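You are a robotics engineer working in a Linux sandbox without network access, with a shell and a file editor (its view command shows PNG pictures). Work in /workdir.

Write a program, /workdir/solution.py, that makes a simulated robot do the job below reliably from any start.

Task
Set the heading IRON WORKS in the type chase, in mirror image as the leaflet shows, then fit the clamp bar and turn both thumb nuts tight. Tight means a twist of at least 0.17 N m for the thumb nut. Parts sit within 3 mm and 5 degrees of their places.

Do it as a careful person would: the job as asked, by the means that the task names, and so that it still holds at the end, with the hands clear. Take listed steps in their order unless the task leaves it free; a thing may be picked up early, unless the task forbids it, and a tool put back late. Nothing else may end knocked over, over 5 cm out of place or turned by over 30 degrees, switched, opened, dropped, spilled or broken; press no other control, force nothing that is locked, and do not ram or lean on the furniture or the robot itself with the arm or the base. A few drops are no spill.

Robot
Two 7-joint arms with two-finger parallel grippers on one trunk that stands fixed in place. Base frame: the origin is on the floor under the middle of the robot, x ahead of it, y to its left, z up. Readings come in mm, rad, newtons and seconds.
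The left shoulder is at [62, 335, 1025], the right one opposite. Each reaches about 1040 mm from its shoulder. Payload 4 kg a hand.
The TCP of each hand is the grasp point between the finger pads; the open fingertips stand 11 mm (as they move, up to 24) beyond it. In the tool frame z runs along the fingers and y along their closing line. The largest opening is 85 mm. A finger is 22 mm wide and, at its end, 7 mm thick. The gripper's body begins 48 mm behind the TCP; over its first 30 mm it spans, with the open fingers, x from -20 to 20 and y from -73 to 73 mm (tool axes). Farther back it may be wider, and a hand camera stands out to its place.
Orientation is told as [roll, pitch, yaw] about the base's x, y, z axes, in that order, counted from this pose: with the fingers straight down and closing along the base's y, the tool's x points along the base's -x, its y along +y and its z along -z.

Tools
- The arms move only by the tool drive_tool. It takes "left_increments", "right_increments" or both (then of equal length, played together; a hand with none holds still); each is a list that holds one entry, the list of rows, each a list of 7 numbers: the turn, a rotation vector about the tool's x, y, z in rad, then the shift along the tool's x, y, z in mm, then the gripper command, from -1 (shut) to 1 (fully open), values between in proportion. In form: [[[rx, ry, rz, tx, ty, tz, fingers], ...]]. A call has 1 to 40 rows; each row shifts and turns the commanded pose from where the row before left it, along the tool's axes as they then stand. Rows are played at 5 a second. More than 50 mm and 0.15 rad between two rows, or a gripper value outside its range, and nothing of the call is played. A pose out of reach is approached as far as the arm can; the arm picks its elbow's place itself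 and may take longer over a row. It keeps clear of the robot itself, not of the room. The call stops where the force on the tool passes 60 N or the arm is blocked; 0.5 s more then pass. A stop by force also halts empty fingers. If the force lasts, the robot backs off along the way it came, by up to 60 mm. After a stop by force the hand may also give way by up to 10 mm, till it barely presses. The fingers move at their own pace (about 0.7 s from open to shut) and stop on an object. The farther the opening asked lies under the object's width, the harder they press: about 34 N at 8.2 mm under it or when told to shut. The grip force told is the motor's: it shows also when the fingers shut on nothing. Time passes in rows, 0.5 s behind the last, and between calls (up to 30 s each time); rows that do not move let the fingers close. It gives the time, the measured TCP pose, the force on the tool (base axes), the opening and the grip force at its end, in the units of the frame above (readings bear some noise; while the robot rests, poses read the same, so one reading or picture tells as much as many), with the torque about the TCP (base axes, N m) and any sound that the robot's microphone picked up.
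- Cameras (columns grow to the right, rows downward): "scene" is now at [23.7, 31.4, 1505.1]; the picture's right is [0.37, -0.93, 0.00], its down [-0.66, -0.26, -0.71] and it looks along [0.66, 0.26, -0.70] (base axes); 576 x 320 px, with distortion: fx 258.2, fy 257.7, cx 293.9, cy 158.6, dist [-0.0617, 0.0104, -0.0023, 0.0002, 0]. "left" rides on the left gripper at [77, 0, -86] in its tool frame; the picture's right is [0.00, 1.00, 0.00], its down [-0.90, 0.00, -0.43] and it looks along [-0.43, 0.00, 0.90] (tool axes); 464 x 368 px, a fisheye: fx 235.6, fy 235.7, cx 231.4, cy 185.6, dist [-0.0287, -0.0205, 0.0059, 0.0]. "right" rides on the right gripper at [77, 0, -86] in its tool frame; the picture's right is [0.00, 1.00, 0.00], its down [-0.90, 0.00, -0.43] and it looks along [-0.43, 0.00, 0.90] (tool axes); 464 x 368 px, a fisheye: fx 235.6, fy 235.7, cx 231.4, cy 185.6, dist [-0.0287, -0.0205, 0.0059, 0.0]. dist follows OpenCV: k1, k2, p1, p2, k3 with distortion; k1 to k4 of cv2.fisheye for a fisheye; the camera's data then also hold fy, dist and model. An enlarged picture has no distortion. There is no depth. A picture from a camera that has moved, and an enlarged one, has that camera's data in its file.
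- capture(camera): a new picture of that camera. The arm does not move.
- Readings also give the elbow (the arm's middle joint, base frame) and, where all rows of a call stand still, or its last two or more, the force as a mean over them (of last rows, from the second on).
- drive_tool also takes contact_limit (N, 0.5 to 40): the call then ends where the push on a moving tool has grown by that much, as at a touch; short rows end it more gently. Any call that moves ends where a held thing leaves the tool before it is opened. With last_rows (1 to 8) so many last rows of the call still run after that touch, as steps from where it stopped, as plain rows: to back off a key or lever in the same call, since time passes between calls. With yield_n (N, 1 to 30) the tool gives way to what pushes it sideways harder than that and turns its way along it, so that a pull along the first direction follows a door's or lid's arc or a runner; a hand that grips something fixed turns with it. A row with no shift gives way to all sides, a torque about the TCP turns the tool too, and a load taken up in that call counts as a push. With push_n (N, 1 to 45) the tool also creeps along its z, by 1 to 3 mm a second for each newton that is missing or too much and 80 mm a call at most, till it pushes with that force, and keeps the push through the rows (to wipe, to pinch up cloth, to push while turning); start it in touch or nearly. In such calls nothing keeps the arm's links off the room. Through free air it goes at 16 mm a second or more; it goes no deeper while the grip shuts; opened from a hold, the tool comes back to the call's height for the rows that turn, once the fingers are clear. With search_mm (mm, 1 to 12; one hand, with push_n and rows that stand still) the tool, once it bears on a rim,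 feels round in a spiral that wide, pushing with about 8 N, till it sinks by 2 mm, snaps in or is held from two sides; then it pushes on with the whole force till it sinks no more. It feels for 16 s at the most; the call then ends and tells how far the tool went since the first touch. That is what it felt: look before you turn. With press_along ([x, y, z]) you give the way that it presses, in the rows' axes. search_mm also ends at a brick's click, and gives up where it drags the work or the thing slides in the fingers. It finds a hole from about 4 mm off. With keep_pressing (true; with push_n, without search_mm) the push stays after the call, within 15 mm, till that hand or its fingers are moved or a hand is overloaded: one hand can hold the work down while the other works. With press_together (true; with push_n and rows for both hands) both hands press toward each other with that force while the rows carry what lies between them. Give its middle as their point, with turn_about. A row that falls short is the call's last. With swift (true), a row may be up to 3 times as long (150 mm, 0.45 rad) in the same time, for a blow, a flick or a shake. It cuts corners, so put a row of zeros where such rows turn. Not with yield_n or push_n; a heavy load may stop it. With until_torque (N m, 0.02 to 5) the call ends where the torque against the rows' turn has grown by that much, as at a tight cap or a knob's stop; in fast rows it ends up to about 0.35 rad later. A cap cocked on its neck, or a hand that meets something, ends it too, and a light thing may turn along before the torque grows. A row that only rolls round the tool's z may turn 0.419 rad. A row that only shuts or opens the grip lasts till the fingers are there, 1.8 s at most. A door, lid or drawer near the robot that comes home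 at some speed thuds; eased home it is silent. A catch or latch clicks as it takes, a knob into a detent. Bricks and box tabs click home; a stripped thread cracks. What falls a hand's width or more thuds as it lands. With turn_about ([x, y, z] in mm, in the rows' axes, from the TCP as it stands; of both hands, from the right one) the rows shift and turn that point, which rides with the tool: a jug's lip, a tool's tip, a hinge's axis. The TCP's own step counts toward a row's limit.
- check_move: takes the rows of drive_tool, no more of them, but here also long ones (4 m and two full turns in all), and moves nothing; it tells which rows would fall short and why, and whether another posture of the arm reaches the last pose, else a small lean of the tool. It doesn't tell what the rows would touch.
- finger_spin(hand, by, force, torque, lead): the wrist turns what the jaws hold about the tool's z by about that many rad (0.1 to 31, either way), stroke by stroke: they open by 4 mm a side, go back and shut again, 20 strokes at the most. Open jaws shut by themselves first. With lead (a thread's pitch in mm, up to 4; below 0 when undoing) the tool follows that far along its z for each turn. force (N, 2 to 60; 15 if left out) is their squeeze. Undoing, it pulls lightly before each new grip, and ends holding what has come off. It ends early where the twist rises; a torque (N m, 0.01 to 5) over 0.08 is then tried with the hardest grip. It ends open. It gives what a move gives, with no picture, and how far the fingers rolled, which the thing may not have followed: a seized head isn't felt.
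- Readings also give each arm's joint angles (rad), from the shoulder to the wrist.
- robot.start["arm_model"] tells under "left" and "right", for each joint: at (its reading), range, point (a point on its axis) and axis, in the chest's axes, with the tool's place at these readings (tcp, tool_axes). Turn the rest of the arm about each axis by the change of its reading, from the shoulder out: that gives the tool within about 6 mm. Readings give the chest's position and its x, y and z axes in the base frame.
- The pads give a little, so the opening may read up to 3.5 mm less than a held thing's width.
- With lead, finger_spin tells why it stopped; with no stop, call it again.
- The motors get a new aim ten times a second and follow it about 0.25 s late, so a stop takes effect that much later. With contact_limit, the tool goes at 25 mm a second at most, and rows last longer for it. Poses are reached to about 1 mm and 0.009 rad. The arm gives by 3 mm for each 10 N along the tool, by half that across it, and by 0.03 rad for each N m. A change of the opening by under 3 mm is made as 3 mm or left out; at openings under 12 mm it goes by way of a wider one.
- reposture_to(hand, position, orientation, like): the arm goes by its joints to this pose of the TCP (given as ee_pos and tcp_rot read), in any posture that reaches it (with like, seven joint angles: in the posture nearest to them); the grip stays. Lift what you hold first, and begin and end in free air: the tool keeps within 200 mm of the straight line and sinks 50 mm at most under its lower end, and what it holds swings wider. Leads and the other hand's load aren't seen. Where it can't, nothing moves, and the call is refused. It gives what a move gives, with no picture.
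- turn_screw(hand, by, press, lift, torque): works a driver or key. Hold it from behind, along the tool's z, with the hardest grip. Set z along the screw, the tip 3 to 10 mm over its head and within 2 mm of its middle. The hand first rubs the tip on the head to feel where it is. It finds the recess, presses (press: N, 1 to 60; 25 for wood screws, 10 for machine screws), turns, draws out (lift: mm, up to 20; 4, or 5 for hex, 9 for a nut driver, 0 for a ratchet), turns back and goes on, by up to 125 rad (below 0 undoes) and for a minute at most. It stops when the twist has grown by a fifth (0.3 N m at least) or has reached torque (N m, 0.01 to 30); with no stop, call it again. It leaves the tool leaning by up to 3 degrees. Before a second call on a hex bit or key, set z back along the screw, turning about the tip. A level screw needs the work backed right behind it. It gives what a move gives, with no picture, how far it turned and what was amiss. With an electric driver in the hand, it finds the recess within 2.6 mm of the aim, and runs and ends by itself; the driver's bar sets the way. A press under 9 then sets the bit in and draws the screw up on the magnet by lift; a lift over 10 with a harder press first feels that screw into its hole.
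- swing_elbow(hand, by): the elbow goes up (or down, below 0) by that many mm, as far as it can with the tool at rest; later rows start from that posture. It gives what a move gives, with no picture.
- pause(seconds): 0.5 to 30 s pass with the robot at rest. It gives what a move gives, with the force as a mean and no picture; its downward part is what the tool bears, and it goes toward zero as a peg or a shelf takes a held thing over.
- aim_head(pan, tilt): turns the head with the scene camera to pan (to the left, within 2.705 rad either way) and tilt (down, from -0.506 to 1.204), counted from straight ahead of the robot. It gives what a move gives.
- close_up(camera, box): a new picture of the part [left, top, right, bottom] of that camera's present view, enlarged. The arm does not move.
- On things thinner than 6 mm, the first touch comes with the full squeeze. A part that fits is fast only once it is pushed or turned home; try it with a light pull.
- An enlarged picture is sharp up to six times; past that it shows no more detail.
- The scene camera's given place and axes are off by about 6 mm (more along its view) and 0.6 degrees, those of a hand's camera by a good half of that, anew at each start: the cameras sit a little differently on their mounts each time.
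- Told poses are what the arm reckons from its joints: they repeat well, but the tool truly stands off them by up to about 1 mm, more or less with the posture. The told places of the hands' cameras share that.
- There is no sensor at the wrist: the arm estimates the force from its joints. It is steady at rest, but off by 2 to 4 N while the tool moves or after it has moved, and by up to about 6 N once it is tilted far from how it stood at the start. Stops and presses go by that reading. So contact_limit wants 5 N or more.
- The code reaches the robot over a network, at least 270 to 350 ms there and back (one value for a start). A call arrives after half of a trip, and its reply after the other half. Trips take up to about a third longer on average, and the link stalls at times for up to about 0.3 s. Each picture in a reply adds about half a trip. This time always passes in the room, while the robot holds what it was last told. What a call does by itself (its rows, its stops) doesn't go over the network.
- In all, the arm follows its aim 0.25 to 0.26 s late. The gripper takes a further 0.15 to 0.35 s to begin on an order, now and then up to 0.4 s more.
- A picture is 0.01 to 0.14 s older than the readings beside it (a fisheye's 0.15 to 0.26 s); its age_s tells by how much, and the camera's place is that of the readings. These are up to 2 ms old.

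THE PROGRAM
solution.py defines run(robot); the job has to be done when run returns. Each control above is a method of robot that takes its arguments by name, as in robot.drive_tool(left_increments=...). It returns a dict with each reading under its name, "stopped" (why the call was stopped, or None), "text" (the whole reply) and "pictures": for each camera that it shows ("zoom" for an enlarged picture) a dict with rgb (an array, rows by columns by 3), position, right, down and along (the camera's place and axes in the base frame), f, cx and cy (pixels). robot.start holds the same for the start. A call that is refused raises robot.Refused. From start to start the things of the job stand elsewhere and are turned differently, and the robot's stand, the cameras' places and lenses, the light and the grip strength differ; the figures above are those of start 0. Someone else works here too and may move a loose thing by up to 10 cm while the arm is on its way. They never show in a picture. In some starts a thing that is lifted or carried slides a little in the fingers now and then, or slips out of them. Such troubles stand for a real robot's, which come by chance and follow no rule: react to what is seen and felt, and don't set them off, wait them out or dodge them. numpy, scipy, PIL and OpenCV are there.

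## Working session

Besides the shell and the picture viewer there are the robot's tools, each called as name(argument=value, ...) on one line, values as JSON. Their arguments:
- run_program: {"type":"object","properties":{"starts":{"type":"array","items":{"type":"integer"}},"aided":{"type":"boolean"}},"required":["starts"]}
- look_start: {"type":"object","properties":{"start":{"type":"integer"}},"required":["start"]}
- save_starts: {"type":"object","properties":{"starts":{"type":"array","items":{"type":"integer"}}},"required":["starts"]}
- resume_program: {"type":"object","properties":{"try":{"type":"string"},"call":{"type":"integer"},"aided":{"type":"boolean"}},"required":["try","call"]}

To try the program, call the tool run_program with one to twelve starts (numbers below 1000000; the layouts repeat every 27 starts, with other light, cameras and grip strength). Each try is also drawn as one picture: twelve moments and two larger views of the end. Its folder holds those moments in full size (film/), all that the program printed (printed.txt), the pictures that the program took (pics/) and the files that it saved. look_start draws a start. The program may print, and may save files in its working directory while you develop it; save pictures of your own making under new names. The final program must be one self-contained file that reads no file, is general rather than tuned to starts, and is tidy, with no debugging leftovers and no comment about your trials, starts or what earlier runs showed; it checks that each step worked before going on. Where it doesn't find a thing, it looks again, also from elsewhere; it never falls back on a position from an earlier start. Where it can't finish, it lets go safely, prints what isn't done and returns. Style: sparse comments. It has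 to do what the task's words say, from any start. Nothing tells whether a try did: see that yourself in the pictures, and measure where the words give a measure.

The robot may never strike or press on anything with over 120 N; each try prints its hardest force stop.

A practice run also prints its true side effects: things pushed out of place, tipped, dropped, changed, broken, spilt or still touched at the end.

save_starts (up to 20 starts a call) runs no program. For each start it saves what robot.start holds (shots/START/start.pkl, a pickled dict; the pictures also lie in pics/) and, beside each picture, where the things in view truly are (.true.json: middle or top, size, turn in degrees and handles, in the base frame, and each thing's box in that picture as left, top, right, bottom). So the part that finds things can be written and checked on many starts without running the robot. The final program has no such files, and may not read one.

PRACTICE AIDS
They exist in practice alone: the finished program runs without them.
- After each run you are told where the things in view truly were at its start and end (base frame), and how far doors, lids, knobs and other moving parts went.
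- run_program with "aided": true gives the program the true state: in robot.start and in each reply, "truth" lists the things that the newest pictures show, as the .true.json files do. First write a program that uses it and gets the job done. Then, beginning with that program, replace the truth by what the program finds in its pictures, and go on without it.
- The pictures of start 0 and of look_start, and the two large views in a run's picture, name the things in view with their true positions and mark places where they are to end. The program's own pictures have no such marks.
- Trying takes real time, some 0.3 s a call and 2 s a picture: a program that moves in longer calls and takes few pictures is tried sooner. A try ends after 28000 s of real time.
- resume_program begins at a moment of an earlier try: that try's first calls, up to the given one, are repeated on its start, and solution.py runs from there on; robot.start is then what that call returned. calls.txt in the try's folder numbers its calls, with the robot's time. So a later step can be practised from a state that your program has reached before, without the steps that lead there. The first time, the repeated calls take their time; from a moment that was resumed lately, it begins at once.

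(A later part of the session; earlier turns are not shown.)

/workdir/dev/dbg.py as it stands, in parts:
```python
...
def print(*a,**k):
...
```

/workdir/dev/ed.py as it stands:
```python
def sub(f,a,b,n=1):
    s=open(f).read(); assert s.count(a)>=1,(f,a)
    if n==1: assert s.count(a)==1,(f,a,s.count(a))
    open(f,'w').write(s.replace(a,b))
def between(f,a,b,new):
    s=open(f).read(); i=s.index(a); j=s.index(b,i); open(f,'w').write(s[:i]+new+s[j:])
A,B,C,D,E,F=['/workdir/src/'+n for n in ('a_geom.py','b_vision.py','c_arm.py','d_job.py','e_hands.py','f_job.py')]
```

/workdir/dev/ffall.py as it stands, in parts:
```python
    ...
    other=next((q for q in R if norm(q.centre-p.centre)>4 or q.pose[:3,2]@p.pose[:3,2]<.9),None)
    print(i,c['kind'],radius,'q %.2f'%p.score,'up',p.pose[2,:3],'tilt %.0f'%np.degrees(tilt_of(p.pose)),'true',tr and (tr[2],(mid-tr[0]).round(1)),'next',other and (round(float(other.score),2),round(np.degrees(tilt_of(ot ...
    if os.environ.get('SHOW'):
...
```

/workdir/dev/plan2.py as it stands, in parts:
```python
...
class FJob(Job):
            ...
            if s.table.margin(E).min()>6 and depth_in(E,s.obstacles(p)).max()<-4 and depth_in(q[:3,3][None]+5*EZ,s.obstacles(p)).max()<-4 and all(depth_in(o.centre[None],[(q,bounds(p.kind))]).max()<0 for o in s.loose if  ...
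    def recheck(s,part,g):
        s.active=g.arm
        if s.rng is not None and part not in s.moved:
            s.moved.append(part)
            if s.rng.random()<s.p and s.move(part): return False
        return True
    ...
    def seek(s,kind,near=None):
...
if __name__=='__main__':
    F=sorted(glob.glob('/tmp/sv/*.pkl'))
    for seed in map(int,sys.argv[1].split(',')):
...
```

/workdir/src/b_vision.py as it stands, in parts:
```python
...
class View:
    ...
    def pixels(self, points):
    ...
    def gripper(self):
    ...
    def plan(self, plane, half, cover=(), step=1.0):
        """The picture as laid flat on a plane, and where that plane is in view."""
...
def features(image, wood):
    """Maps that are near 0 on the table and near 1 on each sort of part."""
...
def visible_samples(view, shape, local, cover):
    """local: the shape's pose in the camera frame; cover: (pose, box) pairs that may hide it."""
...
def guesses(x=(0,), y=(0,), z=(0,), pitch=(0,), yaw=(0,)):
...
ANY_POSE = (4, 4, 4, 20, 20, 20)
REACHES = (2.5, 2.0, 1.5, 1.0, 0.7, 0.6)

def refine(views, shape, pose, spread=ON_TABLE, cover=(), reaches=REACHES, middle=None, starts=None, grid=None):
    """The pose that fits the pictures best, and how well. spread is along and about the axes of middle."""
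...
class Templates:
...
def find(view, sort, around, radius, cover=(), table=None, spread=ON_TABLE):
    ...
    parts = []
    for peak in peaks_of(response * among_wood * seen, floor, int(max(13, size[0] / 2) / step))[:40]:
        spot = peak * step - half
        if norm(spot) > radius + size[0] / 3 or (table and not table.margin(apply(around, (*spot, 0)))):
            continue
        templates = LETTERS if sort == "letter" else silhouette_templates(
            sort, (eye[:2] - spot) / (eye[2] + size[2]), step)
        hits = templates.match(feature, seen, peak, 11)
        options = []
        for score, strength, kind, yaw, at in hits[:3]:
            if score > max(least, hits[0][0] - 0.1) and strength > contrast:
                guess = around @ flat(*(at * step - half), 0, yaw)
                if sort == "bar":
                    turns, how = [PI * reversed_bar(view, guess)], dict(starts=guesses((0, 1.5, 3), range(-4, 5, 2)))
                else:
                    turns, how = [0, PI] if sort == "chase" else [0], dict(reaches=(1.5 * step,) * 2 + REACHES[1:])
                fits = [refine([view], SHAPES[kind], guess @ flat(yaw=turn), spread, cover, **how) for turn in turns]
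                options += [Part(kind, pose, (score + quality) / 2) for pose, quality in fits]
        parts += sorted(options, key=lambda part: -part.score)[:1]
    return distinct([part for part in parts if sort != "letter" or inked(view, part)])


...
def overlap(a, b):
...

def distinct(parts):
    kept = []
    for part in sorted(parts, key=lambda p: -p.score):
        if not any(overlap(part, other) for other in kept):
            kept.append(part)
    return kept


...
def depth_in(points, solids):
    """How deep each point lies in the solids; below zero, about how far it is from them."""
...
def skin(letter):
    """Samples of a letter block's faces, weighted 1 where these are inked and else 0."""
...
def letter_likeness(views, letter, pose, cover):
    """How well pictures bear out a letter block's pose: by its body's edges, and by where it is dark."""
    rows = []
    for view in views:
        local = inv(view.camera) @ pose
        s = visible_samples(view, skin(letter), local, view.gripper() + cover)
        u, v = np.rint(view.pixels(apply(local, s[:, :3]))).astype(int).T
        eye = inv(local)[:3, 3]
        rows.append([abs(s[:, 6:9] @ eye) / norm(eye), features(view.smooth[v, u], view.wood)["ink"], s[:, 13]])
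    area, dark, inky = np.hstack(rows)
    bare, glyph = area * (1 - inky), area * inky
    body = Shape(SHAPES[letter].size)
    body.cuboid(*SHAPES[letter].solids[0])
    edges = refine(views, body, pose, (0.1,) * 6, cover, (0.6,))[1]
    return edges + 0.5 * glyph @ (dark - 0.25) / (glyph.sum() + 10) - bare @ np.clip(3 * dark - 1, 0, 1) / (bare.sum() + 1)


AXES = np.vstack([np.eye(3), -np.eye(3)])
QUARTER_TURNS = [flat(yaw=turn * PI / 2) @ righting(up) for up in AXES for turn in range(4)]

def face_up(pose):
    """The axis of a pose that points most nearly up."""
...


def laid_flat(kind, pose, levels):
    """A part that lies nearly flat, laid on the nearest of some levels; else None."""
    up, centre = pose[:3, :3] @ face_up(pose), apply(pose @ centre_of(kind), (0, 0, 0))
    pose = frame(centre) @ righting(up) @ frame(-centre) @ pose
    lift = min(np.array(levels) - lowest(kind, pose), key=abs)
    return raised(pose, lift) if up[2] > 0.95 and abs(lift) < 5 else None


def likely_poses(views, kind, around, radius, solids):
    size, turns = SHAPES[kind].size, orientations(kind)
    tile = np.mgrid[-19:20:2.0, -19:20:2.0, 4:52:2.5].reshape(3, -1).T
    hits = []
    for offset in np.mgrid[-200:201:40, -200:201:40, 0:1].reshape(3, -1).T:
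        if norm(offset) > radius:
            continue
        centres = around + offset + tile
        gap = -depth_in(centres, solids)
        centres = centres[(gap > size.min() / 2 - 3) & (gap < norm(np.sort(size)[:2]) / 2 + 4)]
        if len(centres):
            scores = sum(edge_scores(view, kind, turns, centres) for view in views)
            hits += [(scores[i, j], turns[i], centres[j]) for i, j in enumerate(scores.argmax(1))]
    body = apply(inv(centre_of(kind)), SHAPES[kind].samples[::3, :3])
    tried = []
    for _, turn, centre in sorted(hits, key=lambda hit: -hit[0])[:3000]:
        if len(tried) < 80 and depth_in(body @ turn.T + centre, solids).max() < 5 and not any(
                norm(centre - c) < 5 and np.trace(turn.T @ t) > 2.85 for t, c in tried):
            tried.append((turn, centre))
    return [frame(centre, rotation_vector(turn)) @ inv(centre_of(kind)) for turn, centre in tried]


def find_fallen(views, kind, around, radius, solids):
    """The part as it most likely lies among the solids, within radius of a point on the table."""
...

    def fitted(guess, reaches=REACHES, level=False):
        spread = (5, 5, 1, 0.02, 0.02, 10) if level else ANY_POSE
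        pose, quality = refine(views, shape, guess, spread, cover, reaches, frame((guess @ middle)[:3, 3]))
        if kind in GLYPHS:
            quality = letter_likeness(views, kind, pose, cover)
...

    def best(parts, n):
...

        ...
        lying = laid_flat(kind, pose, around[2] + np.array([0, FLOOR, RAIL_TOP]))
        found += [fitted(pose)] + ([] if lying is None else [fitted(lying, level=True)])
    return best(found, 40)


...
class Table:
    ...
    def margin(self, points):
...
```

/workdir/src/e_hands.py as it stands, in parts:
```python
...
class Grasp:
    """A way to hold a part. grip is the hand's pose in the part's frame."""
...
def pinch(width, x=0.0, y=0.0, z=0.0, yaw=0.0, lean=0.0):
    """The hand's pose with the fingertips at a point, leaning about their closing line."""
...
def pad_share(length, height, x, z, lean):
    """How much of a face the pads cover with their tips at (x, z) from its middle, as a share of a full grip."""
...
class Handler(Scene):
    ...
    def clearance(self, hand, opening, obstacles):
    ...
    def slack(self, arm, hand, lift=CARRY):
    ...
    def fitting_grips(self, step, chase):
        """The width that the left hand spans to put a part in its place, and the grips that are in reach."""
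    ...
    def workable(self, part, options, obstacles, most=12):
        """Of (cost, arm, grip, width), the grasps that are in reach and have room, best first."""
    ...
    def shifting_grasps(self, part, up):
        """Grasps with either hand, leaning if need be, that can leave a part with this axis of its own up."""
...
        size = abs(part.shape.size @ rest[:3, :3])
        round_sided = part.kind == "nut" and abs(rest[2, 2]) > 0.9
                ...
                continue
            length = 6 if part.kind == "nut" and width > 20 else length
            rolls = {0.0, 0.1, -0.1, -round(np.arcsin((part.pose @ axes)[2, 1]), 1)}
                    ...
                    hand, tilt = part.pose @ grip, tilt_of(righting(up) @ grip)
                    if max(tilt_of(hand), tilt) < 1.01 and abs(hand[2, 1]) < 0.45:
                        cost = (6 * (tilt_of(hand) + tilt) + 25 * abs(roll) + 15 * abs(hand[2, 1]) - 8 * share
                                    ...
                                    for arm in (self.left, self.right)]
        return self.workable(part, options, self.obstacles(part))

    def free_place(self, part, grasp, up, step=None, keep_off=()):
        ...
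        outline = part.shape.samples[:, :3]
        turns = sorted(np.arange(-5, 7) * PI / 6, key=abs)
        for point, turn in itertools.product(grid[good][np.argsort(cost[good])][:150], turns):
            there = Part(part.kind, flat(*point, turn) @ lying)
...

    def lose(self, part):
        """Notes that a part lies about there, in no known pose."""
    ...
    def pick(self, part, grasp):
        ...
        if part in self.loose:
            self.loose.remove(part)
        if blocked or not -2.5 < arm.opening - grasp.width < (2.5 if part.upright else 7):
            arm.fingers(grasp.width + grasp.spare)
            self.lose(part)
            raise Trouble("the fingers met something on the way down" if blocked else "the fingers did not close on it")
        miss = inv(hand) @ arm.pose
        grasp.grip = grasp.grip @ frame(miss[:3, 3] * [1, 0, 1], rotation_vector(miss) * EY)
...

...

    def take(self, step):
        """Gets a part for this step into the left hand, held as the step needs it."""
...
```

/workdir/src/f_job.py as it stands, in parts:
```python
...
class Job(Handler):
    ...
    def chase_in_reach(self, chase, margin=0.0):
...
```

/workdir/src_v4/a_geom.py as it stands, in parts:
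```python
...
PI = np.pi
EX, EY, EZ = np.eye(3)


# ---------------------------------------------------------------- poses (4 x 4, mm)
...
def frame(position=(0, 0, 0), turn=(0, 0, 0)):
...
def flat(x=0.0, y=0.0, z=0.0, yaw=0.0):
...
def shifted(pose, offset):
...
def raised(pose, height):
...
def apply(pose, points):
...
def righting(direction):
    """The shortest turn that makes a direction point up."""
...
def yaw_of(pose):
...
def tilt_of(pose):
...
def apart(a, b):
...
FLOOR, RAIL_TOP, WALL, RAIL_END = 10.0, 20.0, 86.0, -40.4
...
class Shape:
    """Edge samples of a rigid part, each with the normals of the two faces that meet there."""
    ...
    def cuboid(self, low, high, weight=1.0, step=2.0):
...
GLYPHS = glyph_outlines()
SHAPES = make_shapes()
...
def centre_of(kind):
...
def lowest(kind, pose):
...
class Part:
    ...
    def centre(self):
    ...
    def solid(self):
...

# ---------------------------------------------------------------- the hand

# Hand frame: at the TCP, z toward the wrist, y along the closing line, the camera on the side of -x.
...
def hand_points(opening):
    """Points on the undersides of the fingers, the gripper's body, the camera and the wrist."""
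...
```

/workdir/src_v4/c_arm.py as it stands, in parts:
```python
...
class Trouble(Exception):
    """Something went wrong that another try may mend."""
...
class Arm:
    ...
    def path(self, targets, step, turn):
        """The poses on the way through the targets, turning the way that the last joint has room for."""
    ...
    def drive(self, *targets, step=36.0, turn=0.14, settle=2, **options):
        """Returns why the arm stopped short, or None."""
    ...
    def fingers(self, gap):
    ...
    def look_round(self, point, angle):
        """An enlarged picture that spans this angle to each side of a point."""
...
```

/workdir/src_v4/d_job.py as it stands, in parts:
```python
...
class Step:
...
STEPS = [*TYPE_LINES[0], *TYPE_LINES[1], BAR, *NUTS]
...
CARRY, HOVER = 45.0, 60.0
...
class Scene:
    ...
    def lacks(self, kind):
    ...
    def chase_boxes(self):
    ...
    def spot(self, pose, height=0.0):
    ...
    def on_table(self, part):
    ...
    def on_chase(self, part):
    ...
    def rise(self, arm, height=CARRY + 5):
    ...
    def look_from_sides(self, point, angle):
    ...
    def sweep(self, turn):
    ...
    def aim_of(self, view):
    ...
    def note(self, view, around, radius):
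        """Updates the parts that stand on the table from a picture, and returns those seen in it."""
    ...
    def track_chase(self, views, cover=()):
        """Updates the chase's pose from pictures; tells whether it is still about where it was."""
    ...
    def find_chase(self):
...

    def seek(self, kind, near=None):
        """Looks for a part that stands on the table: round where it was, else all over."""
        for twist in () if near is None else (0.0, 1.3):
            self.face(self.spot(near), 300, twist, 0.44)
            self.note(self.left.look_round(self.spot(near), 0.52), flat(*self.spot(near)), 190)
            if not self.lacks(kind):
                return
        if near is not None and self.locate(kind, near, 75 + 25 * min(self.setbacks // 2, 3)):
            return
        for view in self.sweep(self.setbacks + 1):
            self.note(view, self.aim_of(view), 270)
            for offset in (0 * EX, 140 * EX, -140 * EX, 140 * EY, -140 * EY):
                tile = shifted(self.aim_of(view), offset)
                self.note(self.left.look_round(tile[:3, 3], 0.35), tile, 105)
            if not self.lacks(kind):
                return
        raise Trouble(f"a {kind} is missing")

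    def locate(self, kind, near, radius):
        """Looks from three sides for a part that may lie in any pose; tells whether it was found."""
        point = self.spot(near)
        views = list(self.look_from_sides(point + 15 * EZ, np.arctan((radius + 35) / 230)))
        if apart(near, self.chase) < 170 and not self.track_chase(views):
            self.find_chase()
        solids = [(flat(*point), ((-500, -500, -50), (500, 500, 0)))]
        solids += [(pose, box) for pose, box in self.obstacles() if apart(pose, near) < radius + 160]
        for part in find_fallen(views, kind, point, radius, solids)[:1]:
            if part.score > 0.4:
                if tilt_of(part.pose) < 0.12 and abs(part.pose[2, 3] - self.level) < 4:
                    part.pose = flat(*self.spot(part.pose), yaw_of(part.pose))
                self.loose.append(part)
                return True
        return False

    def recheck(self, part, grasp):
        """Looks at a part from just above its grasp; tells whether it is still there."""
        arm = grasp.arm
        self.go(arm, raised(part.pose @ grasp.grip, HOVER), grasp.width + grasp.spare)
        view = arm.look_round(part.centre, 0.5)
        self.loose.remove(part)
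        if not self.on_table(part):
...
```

```bash
cd /workdir && python - <<'E'
import sys; sys.path.insert(0,'dev')
from ed import *
between(B,'def letter_likeness','AXES = ','''def letter_likeness(views, letter, pose, cover):
    """How well pictures bear out a letter block's pose: by its body's edges, and by where it is dark."""
    rows = []
    for view in views:
        local = inv(view.camera) @ pose
        s = visible_samples(view, skin(letter), local, view.gripper() + cover)
        u, v = np.rint(view.pixels(apply(local, s[:, :3]))).astype(int).T
        eye = inv(local)[:3, 3]
        rows.append([abs(s[:, 6:9] @ eye) / norm(eye), features(view.smooth[v, u], view.wood)["ink"], *s.T[[8, 13]]])
    area, dark, upward, inky = np.hstack(rows)
    glyph, bare, face = area * inky, area * (1 - inky), area * (1 - inky) * (upward > 0)
    contrast = glyph @ (dark - max(0.25, face @ dark / (face.sum() + 3))) / (glyph.sum() + 10)
    blots = bare @ np.clip(3 * dark - 1, 0, 1) / (bare.sum() + 1)
    body = Shape(SHAPES[letter].size)
    body.cuboid(*SHAPES[letter].solids[0])
    return refine(views, body, pose, (0.1,) * 6, cover, (0.6,))[1] + 0.5 * contrast - blots


''')
E
export OMP_NUM_THREADS=1 OPENBLAS_NUM_THREADS=1; (timeout 550 python dev/ffall.py 14 16 1 3 > /tmp/o1 2>&1 &  timeout 550 python dev/ffall.py 37 38 42 43 26 > /tmp/o2 2>&1; wait); cat /tmp/o1 /tmp/o2
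```

```text
14 R 75 q 0.82 up [-0.01 -0.51  0.86] tilt 31 true (31, array([-2.1,  0.8,  0.1])) next (0.65, 149) 11s
16 K 100 q 0.92 up [-1. -0.  0.] tilt 90 true (90, array([ 1. ,  3.1, -0.5])) next (0.9, 90) 17s
1 I 75 q 0.97 up [-0.   -0.42  0.91] tilt 25 true (24, array([-2.5,  0.6, -0.8])) next (0.73, 155) 8s
3 N 75 q 0.86 up [0. 0. 1.] tilt 0 true (0, array([-2.5,  1. , -0.1])) next (0.37, 180) 14s
37 O 75 q 0.67 up [-0.98  0.18  0.02] tilt 89 true (90, array([ 1. , -2.7,  0.9])) next (0.65, 93) 15s
38 O 75 q 0.63 up [-1.  0. -0.] tilt 90 true (90, array([ 1.3,  1.2, -0.4])) next (0.42, 168) 13s
42 I 75 q 0.70 up [0.95 0.32 0.01] tilt 89 true (90, array([-0.3,  1.4,  0.1])) next (0.68, 91) 7s
43 I 75 q 0.70 up [ 1. -0. -0.] tilt 90 true (90, array([-0.6,  1.4,  0. ])) next (0.48, 90) 8s
26 I 75 q 0.65 up [ 0.99  0.01 -0.11] tilt 96 true (90, array([-1.9,  0.3, -0.3])) next (0.55, 87) 8s
```

```bash
cd /workdir && python - <<'E'
import sys; sys.path.insert(0,'dev')
from ed import *
sub(B,'*s.T[[8, 13]]])','s[:, 13]])')
between(B,'    area, dark, upward','    blots =','''    area, dark, inky = np.hstack(rows)
    glyph, bare = area * inky, area * (1 - inky)
    contrast = glyph @ (dark - 0.3) / (glyph.sum() + 10)
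''')
sub(B,'+ 0.5 * contrast - blots','+ 0.8 * contrast - blots')
E
export OMP_NUM_THREADS=1 OPENBLAS_NUM_THREADS=1; (timeout 550 python dev/ffall.py 14 16 1 3 15 > /tmp/o1 2>&1 &  timeout 550 python dev/ffall.py 37 38 42 43 26 34 > /tmp/o2 2>&1; wait); cat /tmp/o1 /tmp/o2
```

```text
14 R 75 q 0.85 up [-0.01 -0.51  0.86] tilt 31 true (31, array([-2.1,  0.8,  0.1])) next (0.66, 149) 11s
16 K 100 q 0.94 up [-1. -0.  0.] tilt 90 true (90, array([ 1. ,  3.1, -0.5])) next (0.93, 90) 18s
1 I 75 q 1.01 up [-0.   -0.42  0.91] tilt 25 true (24, array([-2.5,  0.6, -0.8])) next (0.73, 155) 9s
3 N 75 q 0.94 up [0. 0. 1.] tilt 0 true (0, array([-2.5,  1. , -0.1])) next (0.37, 180) 15s
15 K 75 q 0.10 up [-0.93 -0.28  0.23] tilt 77 true (90, array([ 94.9, 100.2,  22.8])) next (0.08, 67) 14s
37 O 75 q 0.93 up [-0.98 -0.18 -0.06] tilt 93 true (90, array([1.4, 0.6, 0.6])) next (0.71, 89) 16s
38 O 75 q 0.42 up [-0.2   0.94 -0.26] tilt 105 true (90, array([ 2. , -1.5,  1.8])) next (0.39, 108) 15s
42 I 75 q 0.92 up [0.95 0.32 0.01] tilt 89 true (90, array([-0.3,  1.4,  0.1])) next (0.72, 91) 9s
43 I 75 q 0.78 up [-1.  0. -0.] tilt 90 true (90, array([-0.5,  1.5,  0. ])) next (0.34, 90) 10s
26 I 75 q 0.67 up [ 0.99  0.01 -0.11] tilt 96 true (90, array([-1.9,  0.3, -0.3])) next (0.41, 90) 10s
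34 I 75 q 0.86 up [ 1. -0. -0.] tilt 90 true (90, array([-1.3,  0. , -0.3])) next (0.3, 90) 9s
```

```bash
cd /workdir && python - <<'E'
import sys; sys.path.insert(0,'dev')
from ed import *
sub(B,'''    def fitted(guess, reaches=REACHES, level=False):
        spread = (5, 5, 1, 0.02, 0.02, 10) if level else ANY_POSE
        pose, quality = refine(views, shape, guess, spread, cover, reaches, frame((guess @ middle)[:3, 3]))
''','''    def fitted(guess, reaches=REACHES, level=False):
        spread, grid = ((5, 5, 1, 0.02, 0.02, 10), SMALL_MOVES) if level else (ANY_POSE, None)
        pose, quality = refine(views, shape, guess, spread, cover, reaches, frame((guess @ middle)[:3, 3]), grid=grid)
''')
sub(B,'fitted(lying, level=True)','fitted(lying, REACHES[3:], True)')
sub(B,'REACHES = (2.5','SMALL_MOVES = guesses(*[np.arange(-7, 8) * 0.7] * 2, yaw=range(-12, 13, 3))\nREACHES = (2.5')
sub(B,'    return refine(views, body','    LL[pose.tobytes()]=(round(refine(views, body, pose, (0.1,) * 6, cover, (0.6,))[1],2),round(contrast,2),round(blots,2),round(glyph.sum())) #DBG\n    return refine(views, body')
sub(B,'def letter_likeness','LL={} #DBG\ndef letter_likeness')
sub('dev/ffall.py',"'%.0fs'%(time.time()-t)","'%.0fs'%(time.time()-t),[np.array(G.get('LL',{}).get(q.pose.tobytes())) for q in (p,other or p)]")
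E
export OMP_NUM_THREADS=1 OPENBLAS_NUM_THREADS=1; (timeout 550 python dev/ffall.py 14 16 1 3 15 > /tmp/o1 2>&1 &  timeout 550 python dev/ffall.py 37 38 42 43 26 34 > /tmp/o2 2>&1; wait); cat /tmp/o1 /tmp/o2
```

```text
14 R 75 q 0.85 up [-0.01 -0.51  0.86] tilt 31 true (31, array([-2.1,  0.8,  0.1])) next (0.66, 149) 13s [array([  0.73,   0.18,   0.02, 214.  ]), array([0.79, 0.05, 0.18, 9.  ])]
16 K 100 q 0.93 up [-1. -0.  0.] tilt 90 true (90, array([ 1. ,  3.1, -0.3])) next (0.75, 90) 19s [array([  0.84,   0.11,   0.05, 116.  ]), array([ 0.69,  0.11,  0.09, 50.  ])]
1 I 75 q 1.01 up [-0.   -0.42  0.91] tilt 25 true (24, array([-2.5,  0.6, -0.8])) next (0.73, 155) 9s [array([ 0.87,  0.23,  0.04, 79.  ]), array([0.86, 0.  , 0.14, 0.  ])]
3 N 75 q 0.96 up [ 0. -0.  1.] tilt 0 true (0, array([-2.4,  1.1, -0.1])) next (0.33, 180) 15s [array([  0.65,   0.34,   0.01, 250.  ]), array([0.63, 0.  , 0.3 , 0.  ])]
15 K 75 q 0.10 up [-0.93 -0.28  0.23] tilt 77 true (90, array([ 94.9, 100.2,  22.8])) next (0.08, 67) 15s [array([ 0.27,  0.11,  0.26, 94.  ]), array([  0.39,   0.08,   0.37, 102.  ])]
37 O 75 q 0.93 up [-0.98 -0.18 -0.06] tilt 93 true (90, array([1.4, 0.6, 0.6])) next (0.71, 89) 16s [array([ 0.62,  0.44,  0.04, 73.  ]), array([ 0.58,  0.23,  0.06, 97.  ])]
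38 O 75 q 0.42 up [-0.2   0.94 -0.26] tilt 105 true (90, array([ 2. , -1.5,  1.8])) next (0.39, 108) 13s [array([ 0.41,  0.42,  0.  , 23.  ]), array([ 0.35,  0.39,  0.01, 26.  ])]
42 I 75 q 0.92 up [0.95 0.32 0.01] tilt 89 true (90, array([-0.3,  1.4,  0.1])) next (0.72, 90) 10s [array([ 0.55,  0.48,  0.02, 41.  ]), array([ 0.3 ,  0.56,  0.07, 40.  ])]
43 I 75 q 0.77 up [ 1. -0.  0.] tilt 90 true (90, array([-0.5,  1.6,  0.1])) next (0.11, 90) 11s [array([ 0.51,  0.29,  0.02, 41.  ]), array([ 0.49, -0.49,  0.03, 59.  ])]
26 I 75 q 0.67 up [ 0.99  0.01 -0.11] tilt 96 true (90, array([-1.9,  0.3, -0.3])) next (0.45, 90) 11s [array([ 0.56,  0.14,  0.  , 33.  ]), array([ 0.47, -0.08,  0.01, 67.  ])]
34 I 75 q 0.85 up [ 1. -0. -0.] tilt 90 true (90, array([-1.3, -0.3,  0.2])) next (0.29, 90) 10s [array([ 0.55,  0.33,  0.02, 41.  ]), array([ 0.56, -0.37,  0.02, 59.  ])]
```

```bash
cd /workdir && python - <<'E'
import sys; sys.path.insert(0,'dev')
from ed import *
between(B,'def find_fallen','def table_level','''def find_fallen(views, kind, around, radius, solids):
    """The part as it most likely lies among the solids, within radius of a point on the table."""
    shape, middle = SHAPES[kind], centre_of(kind)
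    if kind in GLYPHS:
        shape = Shape(shape.size)
        shape.cuboid(*SHAPES[kind].solids[0])
    cover = solids + [(flat(*around), ((-500, -500, -50), (500, 500, 0)))]

    def fitted(guess, reaches=REACHES, level=False):
        spread, grid = ((5, 5, 1, 0.02, 0.02, 10), SMALL_MOVES) if level else (ANY_POSE, None)
        pose, quality = refine(views, shape, guess, spread, cover, reaches, frame((guess @ middle)[:3, 3]), grid=grid)
        if kind in GLYPHS:
            quality += ink_match(views, kind, pose, cover)
        points = apply(pose, SHAPES[kind].samples[:, :3])
        sunk = depth_in(points, cover).max()
        stance = 0.05 if level else 0 if solids and depth_in(points, solids).max() > -3 else -0.2
        return Part(kind, pose, quality + stance - 0.1 * max(0, sunk - 2, -sunk - 2.5))

    def best(parts, n):
        return sorted(parts, key=lambda part: -part.score)[:n]

    found = best([fitted(guess, (3, 2.5) + REACHES) for guess in likely_poses(views, kind, around, radius, cover)], 5)
    # The edges of a box say little about which of its faces is which.
    swaps = [swap for swap in QUARTER_TURNS if norm(abs(swap[:3, :3] @ shape.size) - shape.size) < 9]
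    for part, swap in itertools.product(list(found), swaps if kind in GLYPHS else [np.eye(4)]):
        pose = part.pose @ middle @ swap @ inv(middle)
        lying = laid_flat(kind, pose, around[2] + np.array([0, FLOOR, RAIL_TOP]))
        found += [fitted(pose)] + ([] if lying is None else [fitted(lying, REACHES[3:], True)])
    return best(found, 40)


''')
between(B,'def letter_likeness','    rows = []','''def ink_match(views, letter, pose, cover):
    """Above 0 where pictures are dark just where a letter block in this pose has its ink."""
''')
between(B,'    body = Shape(SHAPES[letter].size)','AXES = ','''    LL[pose.tobytes()]=(round(contrast,2),round(blots,2),round(glyph.sum())) #DBG
    return 0.8 * contrast - blots


''')
E
export OMP_NUM_THREADS=1 OPENBLAS_NUM_THREADS=1; (timeout 550 python dev/ffall.py 1 2 3 4 5 6 13 14 15 16 > /tmp/o1 2>&1 &  timeout 550 python dev/ffall.py 26 27 28 29 34 36 37 38 39 42 43 44 > /tmp/o2 2>&1; wait); cat /tmp/o1 /tmp/o2 | sed 's/array//g'
```

```text
1 I 75 q 1.02 up [-0.    0.42  0.91] tilt 25 true (24, ([-2.5,  0.6, -0.9])) next (0.75, 155) 7s [([ 0.23,  0.05, 79.  ]), ([0.  , 0.14, 0.  ])]
2 O 75 q 0.93 up [ 0.01 -0.37  0.93] tilt 22 true (20, ([-2.3,  1.4, -0.7])) next (0.44, 90) 11s [([  0.25,   0.02, 191.  ]), ([ 0.29,  0.19, 94.  ])]
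3 N 75 q 0.93 up [0. 0. 1.] tilt 0 true (0, ([-2.4,  1.1, -0.5])) next (0.35, 154) 11s [([  0.33,   0.02, 250.  ]), ([ 0.13,  0.29, 13.  ])]
4 W 75 q 1.14 up [-0.    0.03  1.  ] tilt 2 true (0, ([-1.7,  0.8, -0.5])) next (0.57, 178) 12s [([  0.35,   0.01, 299.  ]), ([0. , 0.3, 0. ])]
5 O 75 q 1.07 up [-0. -0.  1.] tilt 0 true (0, ([-1.2,  1.5, -0.5])) next (0.42, 179) 13s [([  0.32,   0.05, 202.  ]), ([0.  , 0.32, 0.  ])]
6 O 100 q 0.98 up [-0. -0.  1.] tilt 0 true (0, ([-1.1,  1.7, -0.3])) next (0.5, 92) 13s [([  0.28,   0.05, 202.  ]), ([ 0.46,  0.23, 52.  ])]
13 O 150 q 0.90 up [ 0. -0.  1.] tilt 0 true (0, ([-0.8,  2. , -0.3])) next (0.55, 178) 13s [([  0.15,   0.04, 202.  ]), ([0.  , 0.21, 0.  ])]
14 R 75 q 0.92 up [-0.   -0.52  0.85] tilt 31 true (31, ([-2.2,  1. , -0.1])) next (0.66, 149) 8s [([  0.18,   0.02, 213.  ]), ([0.05, 0.18, 9.  ])]
15 K 75 q 0.05 up [0.94 0.26 0.21] tilt 78 true (90, ([94.9, 99.1, 22.7])) next (0.03, 154) 9s [([ -0.05,   0.26, 107.  ]), ([ 0.09,  0.39, 11.  ])]
16 K 100 q 0.94 up [-1.  0. -0.] tilt 90 true (90, ([ 1.1,  3.1, -0.3])) next (0.92, 90) 11s [([  0.12,   0.05, 116.  ]), ([ 0.15,  0.09, 50.  ])]
26 I 75 q 0.72 up [-1.   -0.01  0.05] tilt 87 true (90, ([-1.8,  0.2, -0.3])) next (0.71, 90) 8s [([ 0.26,  0.02, 40.  ]), ([ 0.14,  0.  , 67.  ])]
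27 I 75 q 0.87 up [ 1. -0.  0.] tilt 90 true (90, ([-0.8, -0.1, -0.3])) next (0.34, 17) 7s [([ 0.34,  0.02, 41.  ]), ([ 0.32,  0.21, 82.  ])]
28 I 75 q 0.94 up [ 1. -0.  0.] tilt 90 true (90, ([-0.9,  0.8, -0.5])) next (0.43, 90) 8s [([ 0.31,  0.02, 41.  ]), ([-0.33,  0.02, 59.  ])]
29 I 75 q 0.93 up [ 1. -0.  0.] tilt 90 true (90, ([-1.4,  0.3, -0.7])) next (0.4, 90) 7s [([ 0.32,  0.02, 41.  ]), ([-0.34,  0.02, 59.  ])]
34 I 75 q 0.82 up [-1.  0. -0.] tilt 90 true (90, ([-1.3, -0.5, -0.2])) next (0.25, 90) 6s [([ 0.32,  0.02, 41.  ]), ([-0.39,  0.02, 59.  ])]
36 I 75 q 1.04 up [-0.   -0.47  0.88] tilt 28 true (28, ([ 1.6,  0.9, -0. ])) next (0.71, 152) 7s [([ 0.29,  0.03, 77.  ]), ([0.  , 0.12, 0.  ])]
37 O 75 q 0.93 up [-0.98 -0.18 -0.03] tilt 92 true (90, ([1.5, 0.6, 0.5])) next (0.71, 88) 11s [([ 0.43,  0.04, 76.  ]), ([  0.15,   0.05, 101.  ])]
38 O 75 q 0.71 up [-1.  0.  0.] tilt 90 true (90, ([ 1.3,  1.2, -0.3])) next (0.54, 90) 10s [([ 0.36,  0.  , 32.  ]), ([-0.4,  0. , 78. ])]
39 N 75 q 1.12 up [-0.01  0.55  0.84] tilt 33 true (33, ([ 1.8,  0.7, -0.3])) next (0.47, 143) 9s [([  0.44,   0.02, 199.  ]), ([ 0.19,  0.22, 16.  ])]
42 I 75 q 0.84 up [-0.95 -0.32 -0.01] tilt 91 true (90, ([-0.6,  1.4, -0.4])) next (0.73, 92) 6s [([ 0.43,  0.02, 41.  ]), ([ 0.19,  0.02, 57.  ])]
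43 I 75 q 0.83 up [ 1. -0.  0.] tilt 90 true (90, ([-0.8,  1.3,  0. ])) next (0.33, 90) 7s [([ 0.24,  0.02, 41.  ]), ([-0.39,  0.01, 59.  ])]
44 I 75 q 0.82 up [-1.  0.  0.] tilt 90 true (90, ([-0. ,  1.5, -0.1])) next (0.35, 98) 7s [([ 0.26,  0.02, 41.  ]), ([ 0.2,  0. , 35. ])]
```

```bash
cd /workdir && sed -i '/#DBG/d' src/b_vision.py && python - <<'E'
import sys; sys.path.insert(0,'dev')
from ed import *
sub(B,'    return best(found, 40)\n','    return best(found, TOP)\n')
sub(B,'''    def best(parts, n):
        return sorted(parts, key=lambda part: -part.score)[:n]

    found = best([fitted(guess, (3, 2.5) + REACHES) for guess in likely_poses(views, kind, around, radius, cover)], 5)
''','''    found = [fitted(guess, (3, 2.5) + REACHES) for guess in likely_poses(views, kind, around, radius, cover)]
''')
sub(B,'''    for part, swap in itertools.product(list(found), swaps if kind in GLYPHS else [np.eye(4)]):
''','''    for part, swap in itertools.product(best_first(found)[:5], swaps if kind in GLYPHS else [np.eye(4)]):
''')
sub(B,'    return best(found, TOP)\n','    return best_first(found)\n')
sub(B,'"""The part as it most likely lies among the solids, within radius of a point on the table."""','"""The ways in which a part may lie among the solids within radius of a point on the table, best first."""')
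sub(B,'''def distinct(parts):
    kept = []
    for part in sorted(parts, key=lambda p: -p.score):
''','''def best_first(parts):
    return sorted(parts, key=lambda part: -part.score)


def distinct(parts):
    kept = []
    for part in best_first(parts):
''')
sub(B,'parts += sorted(options, key=lambda part: -part.score)[:1]','parts += best_first(options)[:1]')
sub(B,'for offset in np.mgrid[-200:201:40, -200:201:40, 0:1]','for offset in np.mgrid[-80:81:40, -80:81:40, 0:1]')
between(D,'    def seek(self','    def recheck','''    def seek(self, kind, near=None):
        """Looks for a part: round where it was, standing or fallen, else all over the table."""
        if near is not None:
            for twist in (0.0, 1.3):
                self.face(self.spot(near), 300, twist, 0.44)
                self.note(self.left.look_round(self.spot(near), 0.52), flat(*self.spot(near)), 190)
                if not self.lacks(kind):
                    return self.make_sure(kind, near)
            for place in [near] + [shifted(near, 105 * axis) for axis in (EX, EY, -EX, -EY)]:
                if (place is near or self.table.margin(place[:3, 3])) and self.locate(kind, place, 75):
                    return
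        for view in self.sweep(self.setbacks + 1):
            self.note(view, self.aim_of(view), 270)
            for offset in (0 * EX, 140 * EX, -140 * EX, 140 * EY, -140 * EY):
                tile = shifted(self.aim_of(view), offset)
                self.note(self.left.look_round(tile[:3, 3], 0.35), tile, 105)
            if not self.lacks(kind):
                return
        raise Trouble(f"a {kind} is missing")

    def make_sure(self, kind, near):
        """In a single picture, a fallen part can pass for a standing one."""
        for part in sorted((p for p in self.loose if p.kind == kind), key=lambda p: apart(p.pose, near))[:1]:
            if part.score < 0.78 and self.on_table(part):
                self.loose.remove(part)
                if not self.locate(kind, part.pose, 35):
                    self.loose.append(part)

    def locate(self, kind, near, radius):
        """Looks from three sides for a part that may lie in any pose; tells whether it was found."""
        point = self.spot(near)
        views = list(self.look_from_sides(point + 15 * EZ, np.arctan((radius + 35) / 230)))
        if apart(near, self.chase) < 170 and not self.track_chase(views):
            self.find_chase()
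        solids = [part.solid for part in self.loose if part.score > 0.7 or part.kind == kind]
        solids = [solid for solid in solids + self.chase_boxes() + self.fitted() if apart(solid[0], near) < 240]
        for part in find_fallen(views, kind, point, radius, solids)[:1]:
            if part.score > 0.5:
                if tilt_of(part.pose) < 0.12 and abs(part.pose[2, 3] - self.level) < 4:
                    part.pose = flat(*self.spot(part.pose), yaw_of(part.pose))
                self.loose = [other for other in self.loose if not overlap(other, part)] + [part]
                return True
        return False

''')
sub(E,'''        rest = centre_of(part.kind) @ inv(righting(face_up(part.pose)))
''','''        in_chase = inv(self.chase) @ part.pose
        if (self.on_chase(part) and part.shape.size[1] == 30 and part.upright and in_chase[2, 3] < FLOOR + 3
                and abs(in_chase[1, 0]) < 0.1):
            place = flat(*in_chase[:3, 3])
            width, grips = self.fitting_grips(Step(part.kind, place, part.kind), self.chase)
            return [Grasp(self.left, inv(in_chase) @ place @ grip, width, 4.0) for grip in grips]
        rest = centre_of(part.kind) @ inv(righting(face_up(part.pose)))
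''')
sub(E,'abs(hand[2, 1]) < 0.45','abs(hand[2, 1]) < 0.6')
sub(E,'''            self.loose.remove(part)
            self.lose(part)
            raise Trouble("there is no way to move it")
''','''            self.loose.remove(part)
            self.lose(part)
            if self.setbacks:
                self.shove(part)
            raise Trouble("the fingers have no room to grip it")
''')
sub(E,'''    def take(self, step):''','''    def shove(self, part):
        """Pushes a part a little way with the shut fingers."""
        obstacles, outline = self.obstacles(), apply(part.pose, part.shape.samples[:, :3])
        yaw = yaw_of(part.pose @ inv(righting(face_up(part.pose))))
        plans = []
        for arm, quarter, turn, lean, share in itertools.product(
                (self.left, self.right), range(4), (0, PI), (0, 0.4, -0.4), (0.2, 0.5, 0.75)):
            heading = flat(*part.centre[:2], outline[:, 2].min(), yaw + quarter * PI / 2)
            way, local = 30 * heading[:3, 0], apply(inv(heading), outline)
            back = local[:, 0].min() - 15 - 10 * abs(lean)
            hand = heading @ pinch(0, back, 0, share * local[:, 2].max() + 11 * abs(lean), turn, lean)
            if (min(self.slack(arm, hand), arm.slack(shifted(hand, way))) > 0
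                    and self.table.margin(outline + way).min() > 10
                    and self.clearance(hand, 0, obstacles + [part.solid]) > 1.5
                    and self.clearance(shifted(hand, way), 0, obstacles) > 0.5):
                cost = (max(-15, depth_in(outline + way, obstacles).max()) + 0.2 * norm(part.centre + way - arm.shoulder)
                        + 5 * share + 5 * abs(lean) + self.setbacks * self.chance.normal())
                plans.append((cost, arm, hand, way))
        for _, arm, hand, way in sorted(plans, key=lambda plan: plan[0])[:1]:
            self.go(arm, raised(hand, HOVER), 0)
            if not arm.drive(hand, contact_limit=8):
                arm.drive(shifted(hand, way), contact_limit=12, step=3.0)
                arm.drive(shifted(arm.pose, -0.1 * way), settle=0)
                part.pose = shifted(part.pose, 0.8 * way)
            self.rise(arm, 90)

    def take(self, step):''')
E
cat > dev/plan3.py <<'E'
import sys; sys.path.insert(0,'dev')
from plan2 import *
class RJob(FJob):
    def shove(s,part):
        s.ev.append('SHOVE')
        class A: pass
        go=s.go; s.go=lambda *a:None; s.rise=lambda *a:None
        for arm in (s.left,s.right): arm.drive=lambda *a,**k:None
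        p=part.pose; Job.shove(s,part); s.ev.append('ok' if p is not part.pose else 'none')
    def put_down(s,pose): FJob.put_down(s,pose); s.ev[-1]+=str(face_up(pose).astype(int)).replace(' ','')
F=sorted(glob.glob('/tmp/sv/*.pkl')); seed=int(sys.argv[1]); rng=np.random.default_rng(seed); t0=time.time(); n=0
while time.time()-t0<float(sys.argv[2]):
    f=F[rng.integers(len(F))]; j=RJob(f); step=STEPS[rng.integers(len(STEPS))] if rng.random()<.7 else STEPS[1]
    if step.kind=='bar' or not j.chase_in_reach(j.chase): continue
    for q in STEPS[:STEPS.index(step)]: j.done.add(q); j.loose.remove([p for p in j.loose if p.kind==q.kind][0])
    P=[p for p in j.loose if p.kind==step.kind]; part=P[0]
    for p in P[1:]: j.loose.remove(p)
    up=AXES[rng.choice([0,1,3,4,5],p=[.3,.15,.3,.15,.1])]
    for _ in range(50):
        c=part.pose[:3,3]+(j.chase[:3,3]-part.pose[:3,3])*rng.uniform(0,.8)+rng.normal(size=3)*[20,20,0]
        q=flat(*c[:2],j.level,rng.uniform(0,7))@righting(up)@inv(centre_of(part.kind)); q=raised(q,j.level-lowest(part.kind,q)); E=apply(q,part.shape.samples[:,:3])
        if j.table.margin(E).min()>6 and depth_in(E,j.obstacles(part)+[(j.chase,SHAPES['chase'].box)]).max()<-1: break
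    else: continue
    if step.kind=='nut' and up[2]<0: continue
    part.pose=q; t=time.time(); r='FAIL'
    for k in range(8):
        try: j.take(step); r='ok'; break
        except Trouble as e: j.setbacks+=1; j.ev.append('T:'+str(e)[:12])
    print(r,f[8:-4],step.kind,up,c[:2].round(),' '.join(j.ev),round(time.time()-t),flush=True)
E
rm -rf /tmp/sj; ls /tmp/sv | wc -l; export OMP_NUM_THREADS=1 OPENBLAS_NUM_THREADS=1; python dev/plan3.py 1 200 > /tmp/o1 2>&1; cut -c1-200 /tmp/o1 | head -70
```

```text
29
ok 025_start132 nut [-0. -1. -0.] [633. 104.] nutL0.0[0-10] nutL1.6[0-10] nutL1.6[0-10] nutL1.6[0-10] nutL1.6[0-10] nutL1.6[0-10] nutL1.6[0-10] nutL1.6[0-10] T:it could not nutL0.0[0-10] nutL0.0[0-10]
FAIL 025_start127 I [1. 0. 0.] [677. 351.] IL1.6[100] IL0.0[100] IL0.0[100] IL0.0[100] IL0.0[100] IL0.0[100] IL0.0[100] IL0.0[100] T:it could not IL0.0[100] IL0.0[100] IL0.0[100] IL-1.7[100] IL-1.6[10
ok 018_start112 I [-0. -1. -0.] [722. 478.] IL-0.8[001] 0
ok 018_start114 spacer [-0. -1. -0.] [685. 405.] spaL-1.6[0-10] spaL0.9[001] 1
ok 025_start129 R [1. 0. 0.] [593. 476.] RL1.0[001] 0
ok 018_start110 O [1. 0. 0.] [714.  68.] OL0.0[100] OR0.9[001] 3
ok 024_start119 S [1. 0. 0.] [697. 439.] SL0.9[001] 1
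ok 018_start114 W [-1. -0. -0.] [695. 140.] WR0.9[001] 1
ok 018_start112 S [-1. -0. -0.] [758. 477.] SL-0.8[001] 1
FAIL 025_start126 I [1. 0. 0.] [619. 272.] IL1.6[100] IL1.6[100] IL0.0[100] IL0.0[100] IL0.0[100] IL0.0[100] IL0.0[100] IL0.0[100] T:it could not IL0.0[100] IL1.6[100] IL1.6[100] IL1.6[100] IL1.6[100]
ok 018_start112 R [-0. -0. -1.] [596. 345.] RL2.5[0-10] RL-0.8[001] 1
ok 024_start111 N [-1. -0. -0.] [643. 624.] NL0.9[001] 0
ok 024_start111 S [-0. -0. -1.] [733. 511.] SL2.5[010] SL0.9[001] 1
ok 025_start124 R [-0. -1. -0.] [836. 330.] RL0.9[001] 0
FAIL 018_start114 O [0. 1. 0.] [672. 449.] OL0.0[010] OL1.6[010] OL1.6[010] OL0.0[010] OL0.0[010] OL0.0[010] OL0.0[010] OL0.0[010] T:it could not OL-1.6[010] OL0.0[010] OL-1.5[010] OL-1.6[010] OL1.6[0
FAIL 018_start110 I [1. 0. 0.] [623. 376.] IL1.6[100] IL1.6[100] IL0.0[100] IL0.0[100] IL0.0[100] IL0.0[100] IL0.0[100] IL0.0[100] T:it could not IL0.0[100] IL-0.0[100] IL0.0[100] IL0.0[100] IL-0.0[10
```

```bash
cd /workdir && python - <<'E'
import sys; sys.path.insert(0,'dev')
from ed import *
between(E,'            length = 6 if part.kind','        return self.workable(part, options, self.obstacles(part))','''            face = (length, height)
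            if part.kind == "nut" and width > 20:
                face = (6, height) if round_sided else (length, 6)
            rolls = {0.0, 0.1, -0.1, -round(np.arcsin((part.pose @ axes)[2, 1]), 1)}
            offsets = (-30, -15, 0, 15, 30) if part.kind == "bar" else (-6, -3, 0, 3, 6)
            depths = np.maximum(height / 2 - np.array([16, 13, 10, 7, 4]), 2 - height / 2)
            for lean, x, depth in itertools.product(np.arange(-10, 11) / 10, offsets, set(depths)):
                z = depth + 11 * abs(np.sin(lean))
                share = pad_share(*face, x, z, lean)
                for roll in rolls if share > 0.3 and z > height / 2 - 14 else ():
                    grip = axes @ frame(turn=(roll, 0, 0)) @ pinch(width, x, 0, z, 0, lean)
                    hand, landing = part.pose @ grip, lying_on(part.kind, up) @ grip
                    tilts = tilt_of(hand), tilt_of(landing)
                    if (max(tilts) < 1.01 and abs(hand[2, 1]) < 0.6
                            and apply(landing, hand_points(round(width)))[:, 2].min() > 1.1):
                        cost = (6 * sum(tilts) + 25 * abs(roll) + 15 * abs(hand[2, 1]) - 8 * share
                                + 6 * abs(x) / max(length, 20))
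                        options += [(cost + 2 * (arm is not self.active), arm, grip, width)
                                    for arm in (self.left, self.right)]
''')
sub(E,'lying_on(part.kind, up) @ grip','lying @ grip')
sub(E,'''        options = []
        for turn in np.arange(0, 2 * PI - 0.01, PI / 8''','''        lying = raised(righting(up), -lowest(part.kind, righting(up)))
        options = []
        for turn in np.arange(0, 2 * PI - 0.01, PI / 8''')
sub(E,'''        turns = sorted(np.arange(-5, 7) * PI / 6, key=abs)
''','''        # A part on its side is easiest to stand up when its top faces the robot.
        turns = sorted(np.arange(-5, 7) * PI / 6, key=lambda turn: abs(turn) + 10 * (flat(yaw=turn) @ lying)[0, 2])
''')
sub(D,'''            if part.score > 0.5:
''','''            if part.score > 0.5:
                if kind in ("spacer", "nut"):
                    part.pose = max(swapped(part, 1), key=lambda pose: pose[2, 2])
''')
sub(B,'''    # The edges of a box say little about which of its faces is which.
    swaps = [swap for swap in QUARTER_TURNS if norm(abs(swap[:3, :3] @ shape.size) - shape.size) < 9]
    for part, swap in itertools.product(best_first(found)[:5], swaps if kind in GLYPHS else [np.eye(4)]):
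        pose = part.pose @ middle @ swap @ inv(middle)
        lying = laid_flat(kind, pose, around[2] + np.array([0, FLOOR, RAIL_TOP]))
        found += [fitted(pose)] + ([] if lying is None else [fitted(lying, REACHES[3:], True)])
''','''    for part in best_first(found)[:5]:
        for pose in swapped(part, 9) if kind in GLYPHS else [part.pose]:
            lying = laid_flat(kind, pose, around[2] + np.array([0, FLOOR, RAIL_TOP]))
            found += [fitted(pose)] + ([] if lying is None else [fitted(lying, REACHES[3:], True)])
''')
between(B,'AXES = np.vstack','def likely_poses','')
sub(A,'''# ---------------------------------------------------------------- the hand
''','''def face_up(pose):
    """The axis of a pose that points most nearly up."""
    return max(AXES, key=lambda axis: pose[2, :3] @ axis)


def swapped(part, tolerance):
    """The poses in which a part would fill about the same space."""
    size, middle = part.shape.size, centre_of(part.kind)
    turns = [flat(yaw=quarter * PI / 2) @ righting(up) for up in AXES for quarter in range(4)]
    return [part.pose @ middle @ turn @ inv(middle) for turn in turns
            if norm(abs(turn[:3, :3] @ size) - size) < tolerance]


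def laid_flat(kind, pose, levels):
    """The pose of a part that lies nearly flat, laid on the nearest of some levels; else None."""
    up, centre = pose[:3, :3] @ face_up(pose), (pose @ centre_of(kind))[:3, 3]
    pose = frame(centre) @ righting(up) @ frame(-centre) @ pose
    lift = min(levels - lowest(kind, pose), key=abs)
    return raised(pose, lift) if up[2] > 0.95 and abs(lift) < 5 else None


# ---------------------------------------------------------------- the hand
''')
sub(A,'EX, EY, EZ = np.eye(3)\n','EX, EY, EZ = np.eye(3)\nAXES = [EX, EY, EZ, -EX, -EY, -EZ]\n')
sub('dev/plan3.py',"f[8:-4],step.kind,up,c[:2].round(),' '.join(j.ev)","f[12:-4],step.kind,up.astype(int),c[:2].round(),' '.join(j.ev)[:110]")
E
export OMP_NUM_THREADS=1 OPENBLAS_NUM_THREADS=1; (timeout 400 python dev/plan3.py 1 240 > /tmp/o1 2>&1 & timeout 400 python dev/plan3.py 2 240 > /tmp/o2 2>&1; wait); cat /tmp/o1 /tmp/o2 | wc -l;  cat /tmp/o1 /tmp/o2 | awk 'NF>11 || /FAIL|rror/' | cut -c1-200 | head -50; grep " I \[1\| I \[-1\|nut" /tmp/o1 | head -12
```

```text
33
FAIL start132 nut [ 0 -1  0] [633. 104.] nutL0.0[0-10] nutL0.0[0-10] nutL0.0[0-10] nutL0.0[0-10] nutL0.0[0-10] nutL0.0[0-10] nutL0.0[0-10] nutL0.0[0-10 38
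ok start126 I [1 0 0] [619. 272.] IL1.6[100] IL-1.6[100] IL-1.6[100] IL-1.6[100] IL-1.6[100] IL-1.6[100] IL-1.6[100] IL-1.6[100] T:it could not  15
ok start112 R [ 0  0 -1] [596. 345.] RL2.5[0-10] RL0.9[001] 1
ok start111 S [ 0  0 -1] [733. 511.] SL2.5[010] SL0.9[001] 1
FAIL start114 O [0 1 0] [672. 449.] OL0.0[010] OL-1.6[010] OL-1.6[010] OL0.0[010] OL0.0[010] OL0.0[010] OL0.0[010] OL0.0[010] T:it could not OL0.0 53
FAIL start110 I [1 0 0] [623. 376.] IL1.6[100] IL-1.6[100] IL0.0[100] IL0.0[100] IL0.0[100] IL0.0[100] IL0.0[100] IL0.0[100] T:it could not IL0.0[ 43
ok start112 O [1 0 0] [815. 402.] OL1.8[100] OL0.0[100] OR0.8[001] 2
ok start126 spacer [1 0 0] [647. 362.] spaL-1.6[100] spaL-1.6[100] spaL0.0[100] spaL0.0[100] spaL0.0[100] spaL0.0[100] spaL0.0[100] spaL0.0[100] T:it 43
ok start127 spacer [ 0  0 -1] [653. 349.] spaR-2.4[0-10] spaL1.0[001] 1
FAIL start124 nut [1 0 0] [701. -12.] nutL-0.0[100] nutL0.0[100] nutL0.0[100] nutL0.0[100] nutL0.0[100] nutL0.0[100] nutL0.0[100] nutL0.0[100] T:it  42
ok start112 O [0 1 0] [789. 438.] OL-1.4[010] OL0.0[010] OR0.9[001] 2
ok start127 I [1 0 0] [738. 386.] IL1.6[100] IL1.6[100] IL1.6[100] IL1.6[100] IL1.6[100] IL1.6[100] IL1.6[100] IL1.6[100] T:it could not IL-1.6[ 27
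FAIL start132 S [1 0 0] [587. 379.] SL1.6[100] SL1.6[100] SL1.6[100] SL0.0[100] SL-1.6[100] SL-1.6[100] SL0.0[100] SL0.0[100] T:it could not SL0.0 66
FAIL start110 I [-1  0  0] [588. 379.] IL-1.6[-100] IL-0.0[-100] IL-0.0[-100] IL-0.0[-100] IL-0.0[-100] IL-0.0[-100] IL-0.0[-100] IL-0.0[-100] T:it c 53
FAIL start117 I [ 0  0 -1] [737. 399.] IL-2.3[100] IL0.0[100] IL-1.3[100] IL-1.3[100] IL-1.3[100] IL-1.3[100] IL-1.3[100] IL-1.3[100] T:it could not  48
ok start129 R [-1  0  0] [622. 462.] RL-0.0[-100] RL-1.6[-100] RL-0.0[-100] RL-0.0[-100] RL-0.0[-100] RL-0.0[-100] RL-0.0[-100] RL-0.0[-100] T:it c 50
FAIL start132 nut [ 0 -1  0] [633. 104.] nutL0.0[0-10] nutL0.0[0-10] nutL0.0[0-10] nutL0.0[0-10] nutL0.0[0-10] nutL0.0[0-10] nutL0.0[0-10] nutL0.0[0-10 38
ok start127 I [1 0 0] [677. 351.] IL0.9[001] 0
ok start126 I [1 0 0] [619. 272.] IL1.6[100] IL-1.6[100] IL-1.6[100] IL-1.6[100] IL-1.6[100] IL-1.6[100] IL-1.6[100] IL-1.6[100] T:it could not  15
FAIL start110 I [1 0 0] [623. 376.] IL1.6[100] IL-1.6[100] IL0.0[100] IL0.0[100] IL0.0[100] IL0.0[100] IL0.0[100] IL0.0[100] T:it could not IL0.0[ 43
ok start112 I [-1  0  0] [689. 591.] IL0.9[001] 0
FAIL start124 nut [1 0 0] [701. -12.] nutL-0.0[100] nutL0.0[100] nutL0.0[100] nutL0.0[100] nutL0.0[100] nutL0.0[100] nutL0.0[100] nutL0.0[100] T:it  42
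```

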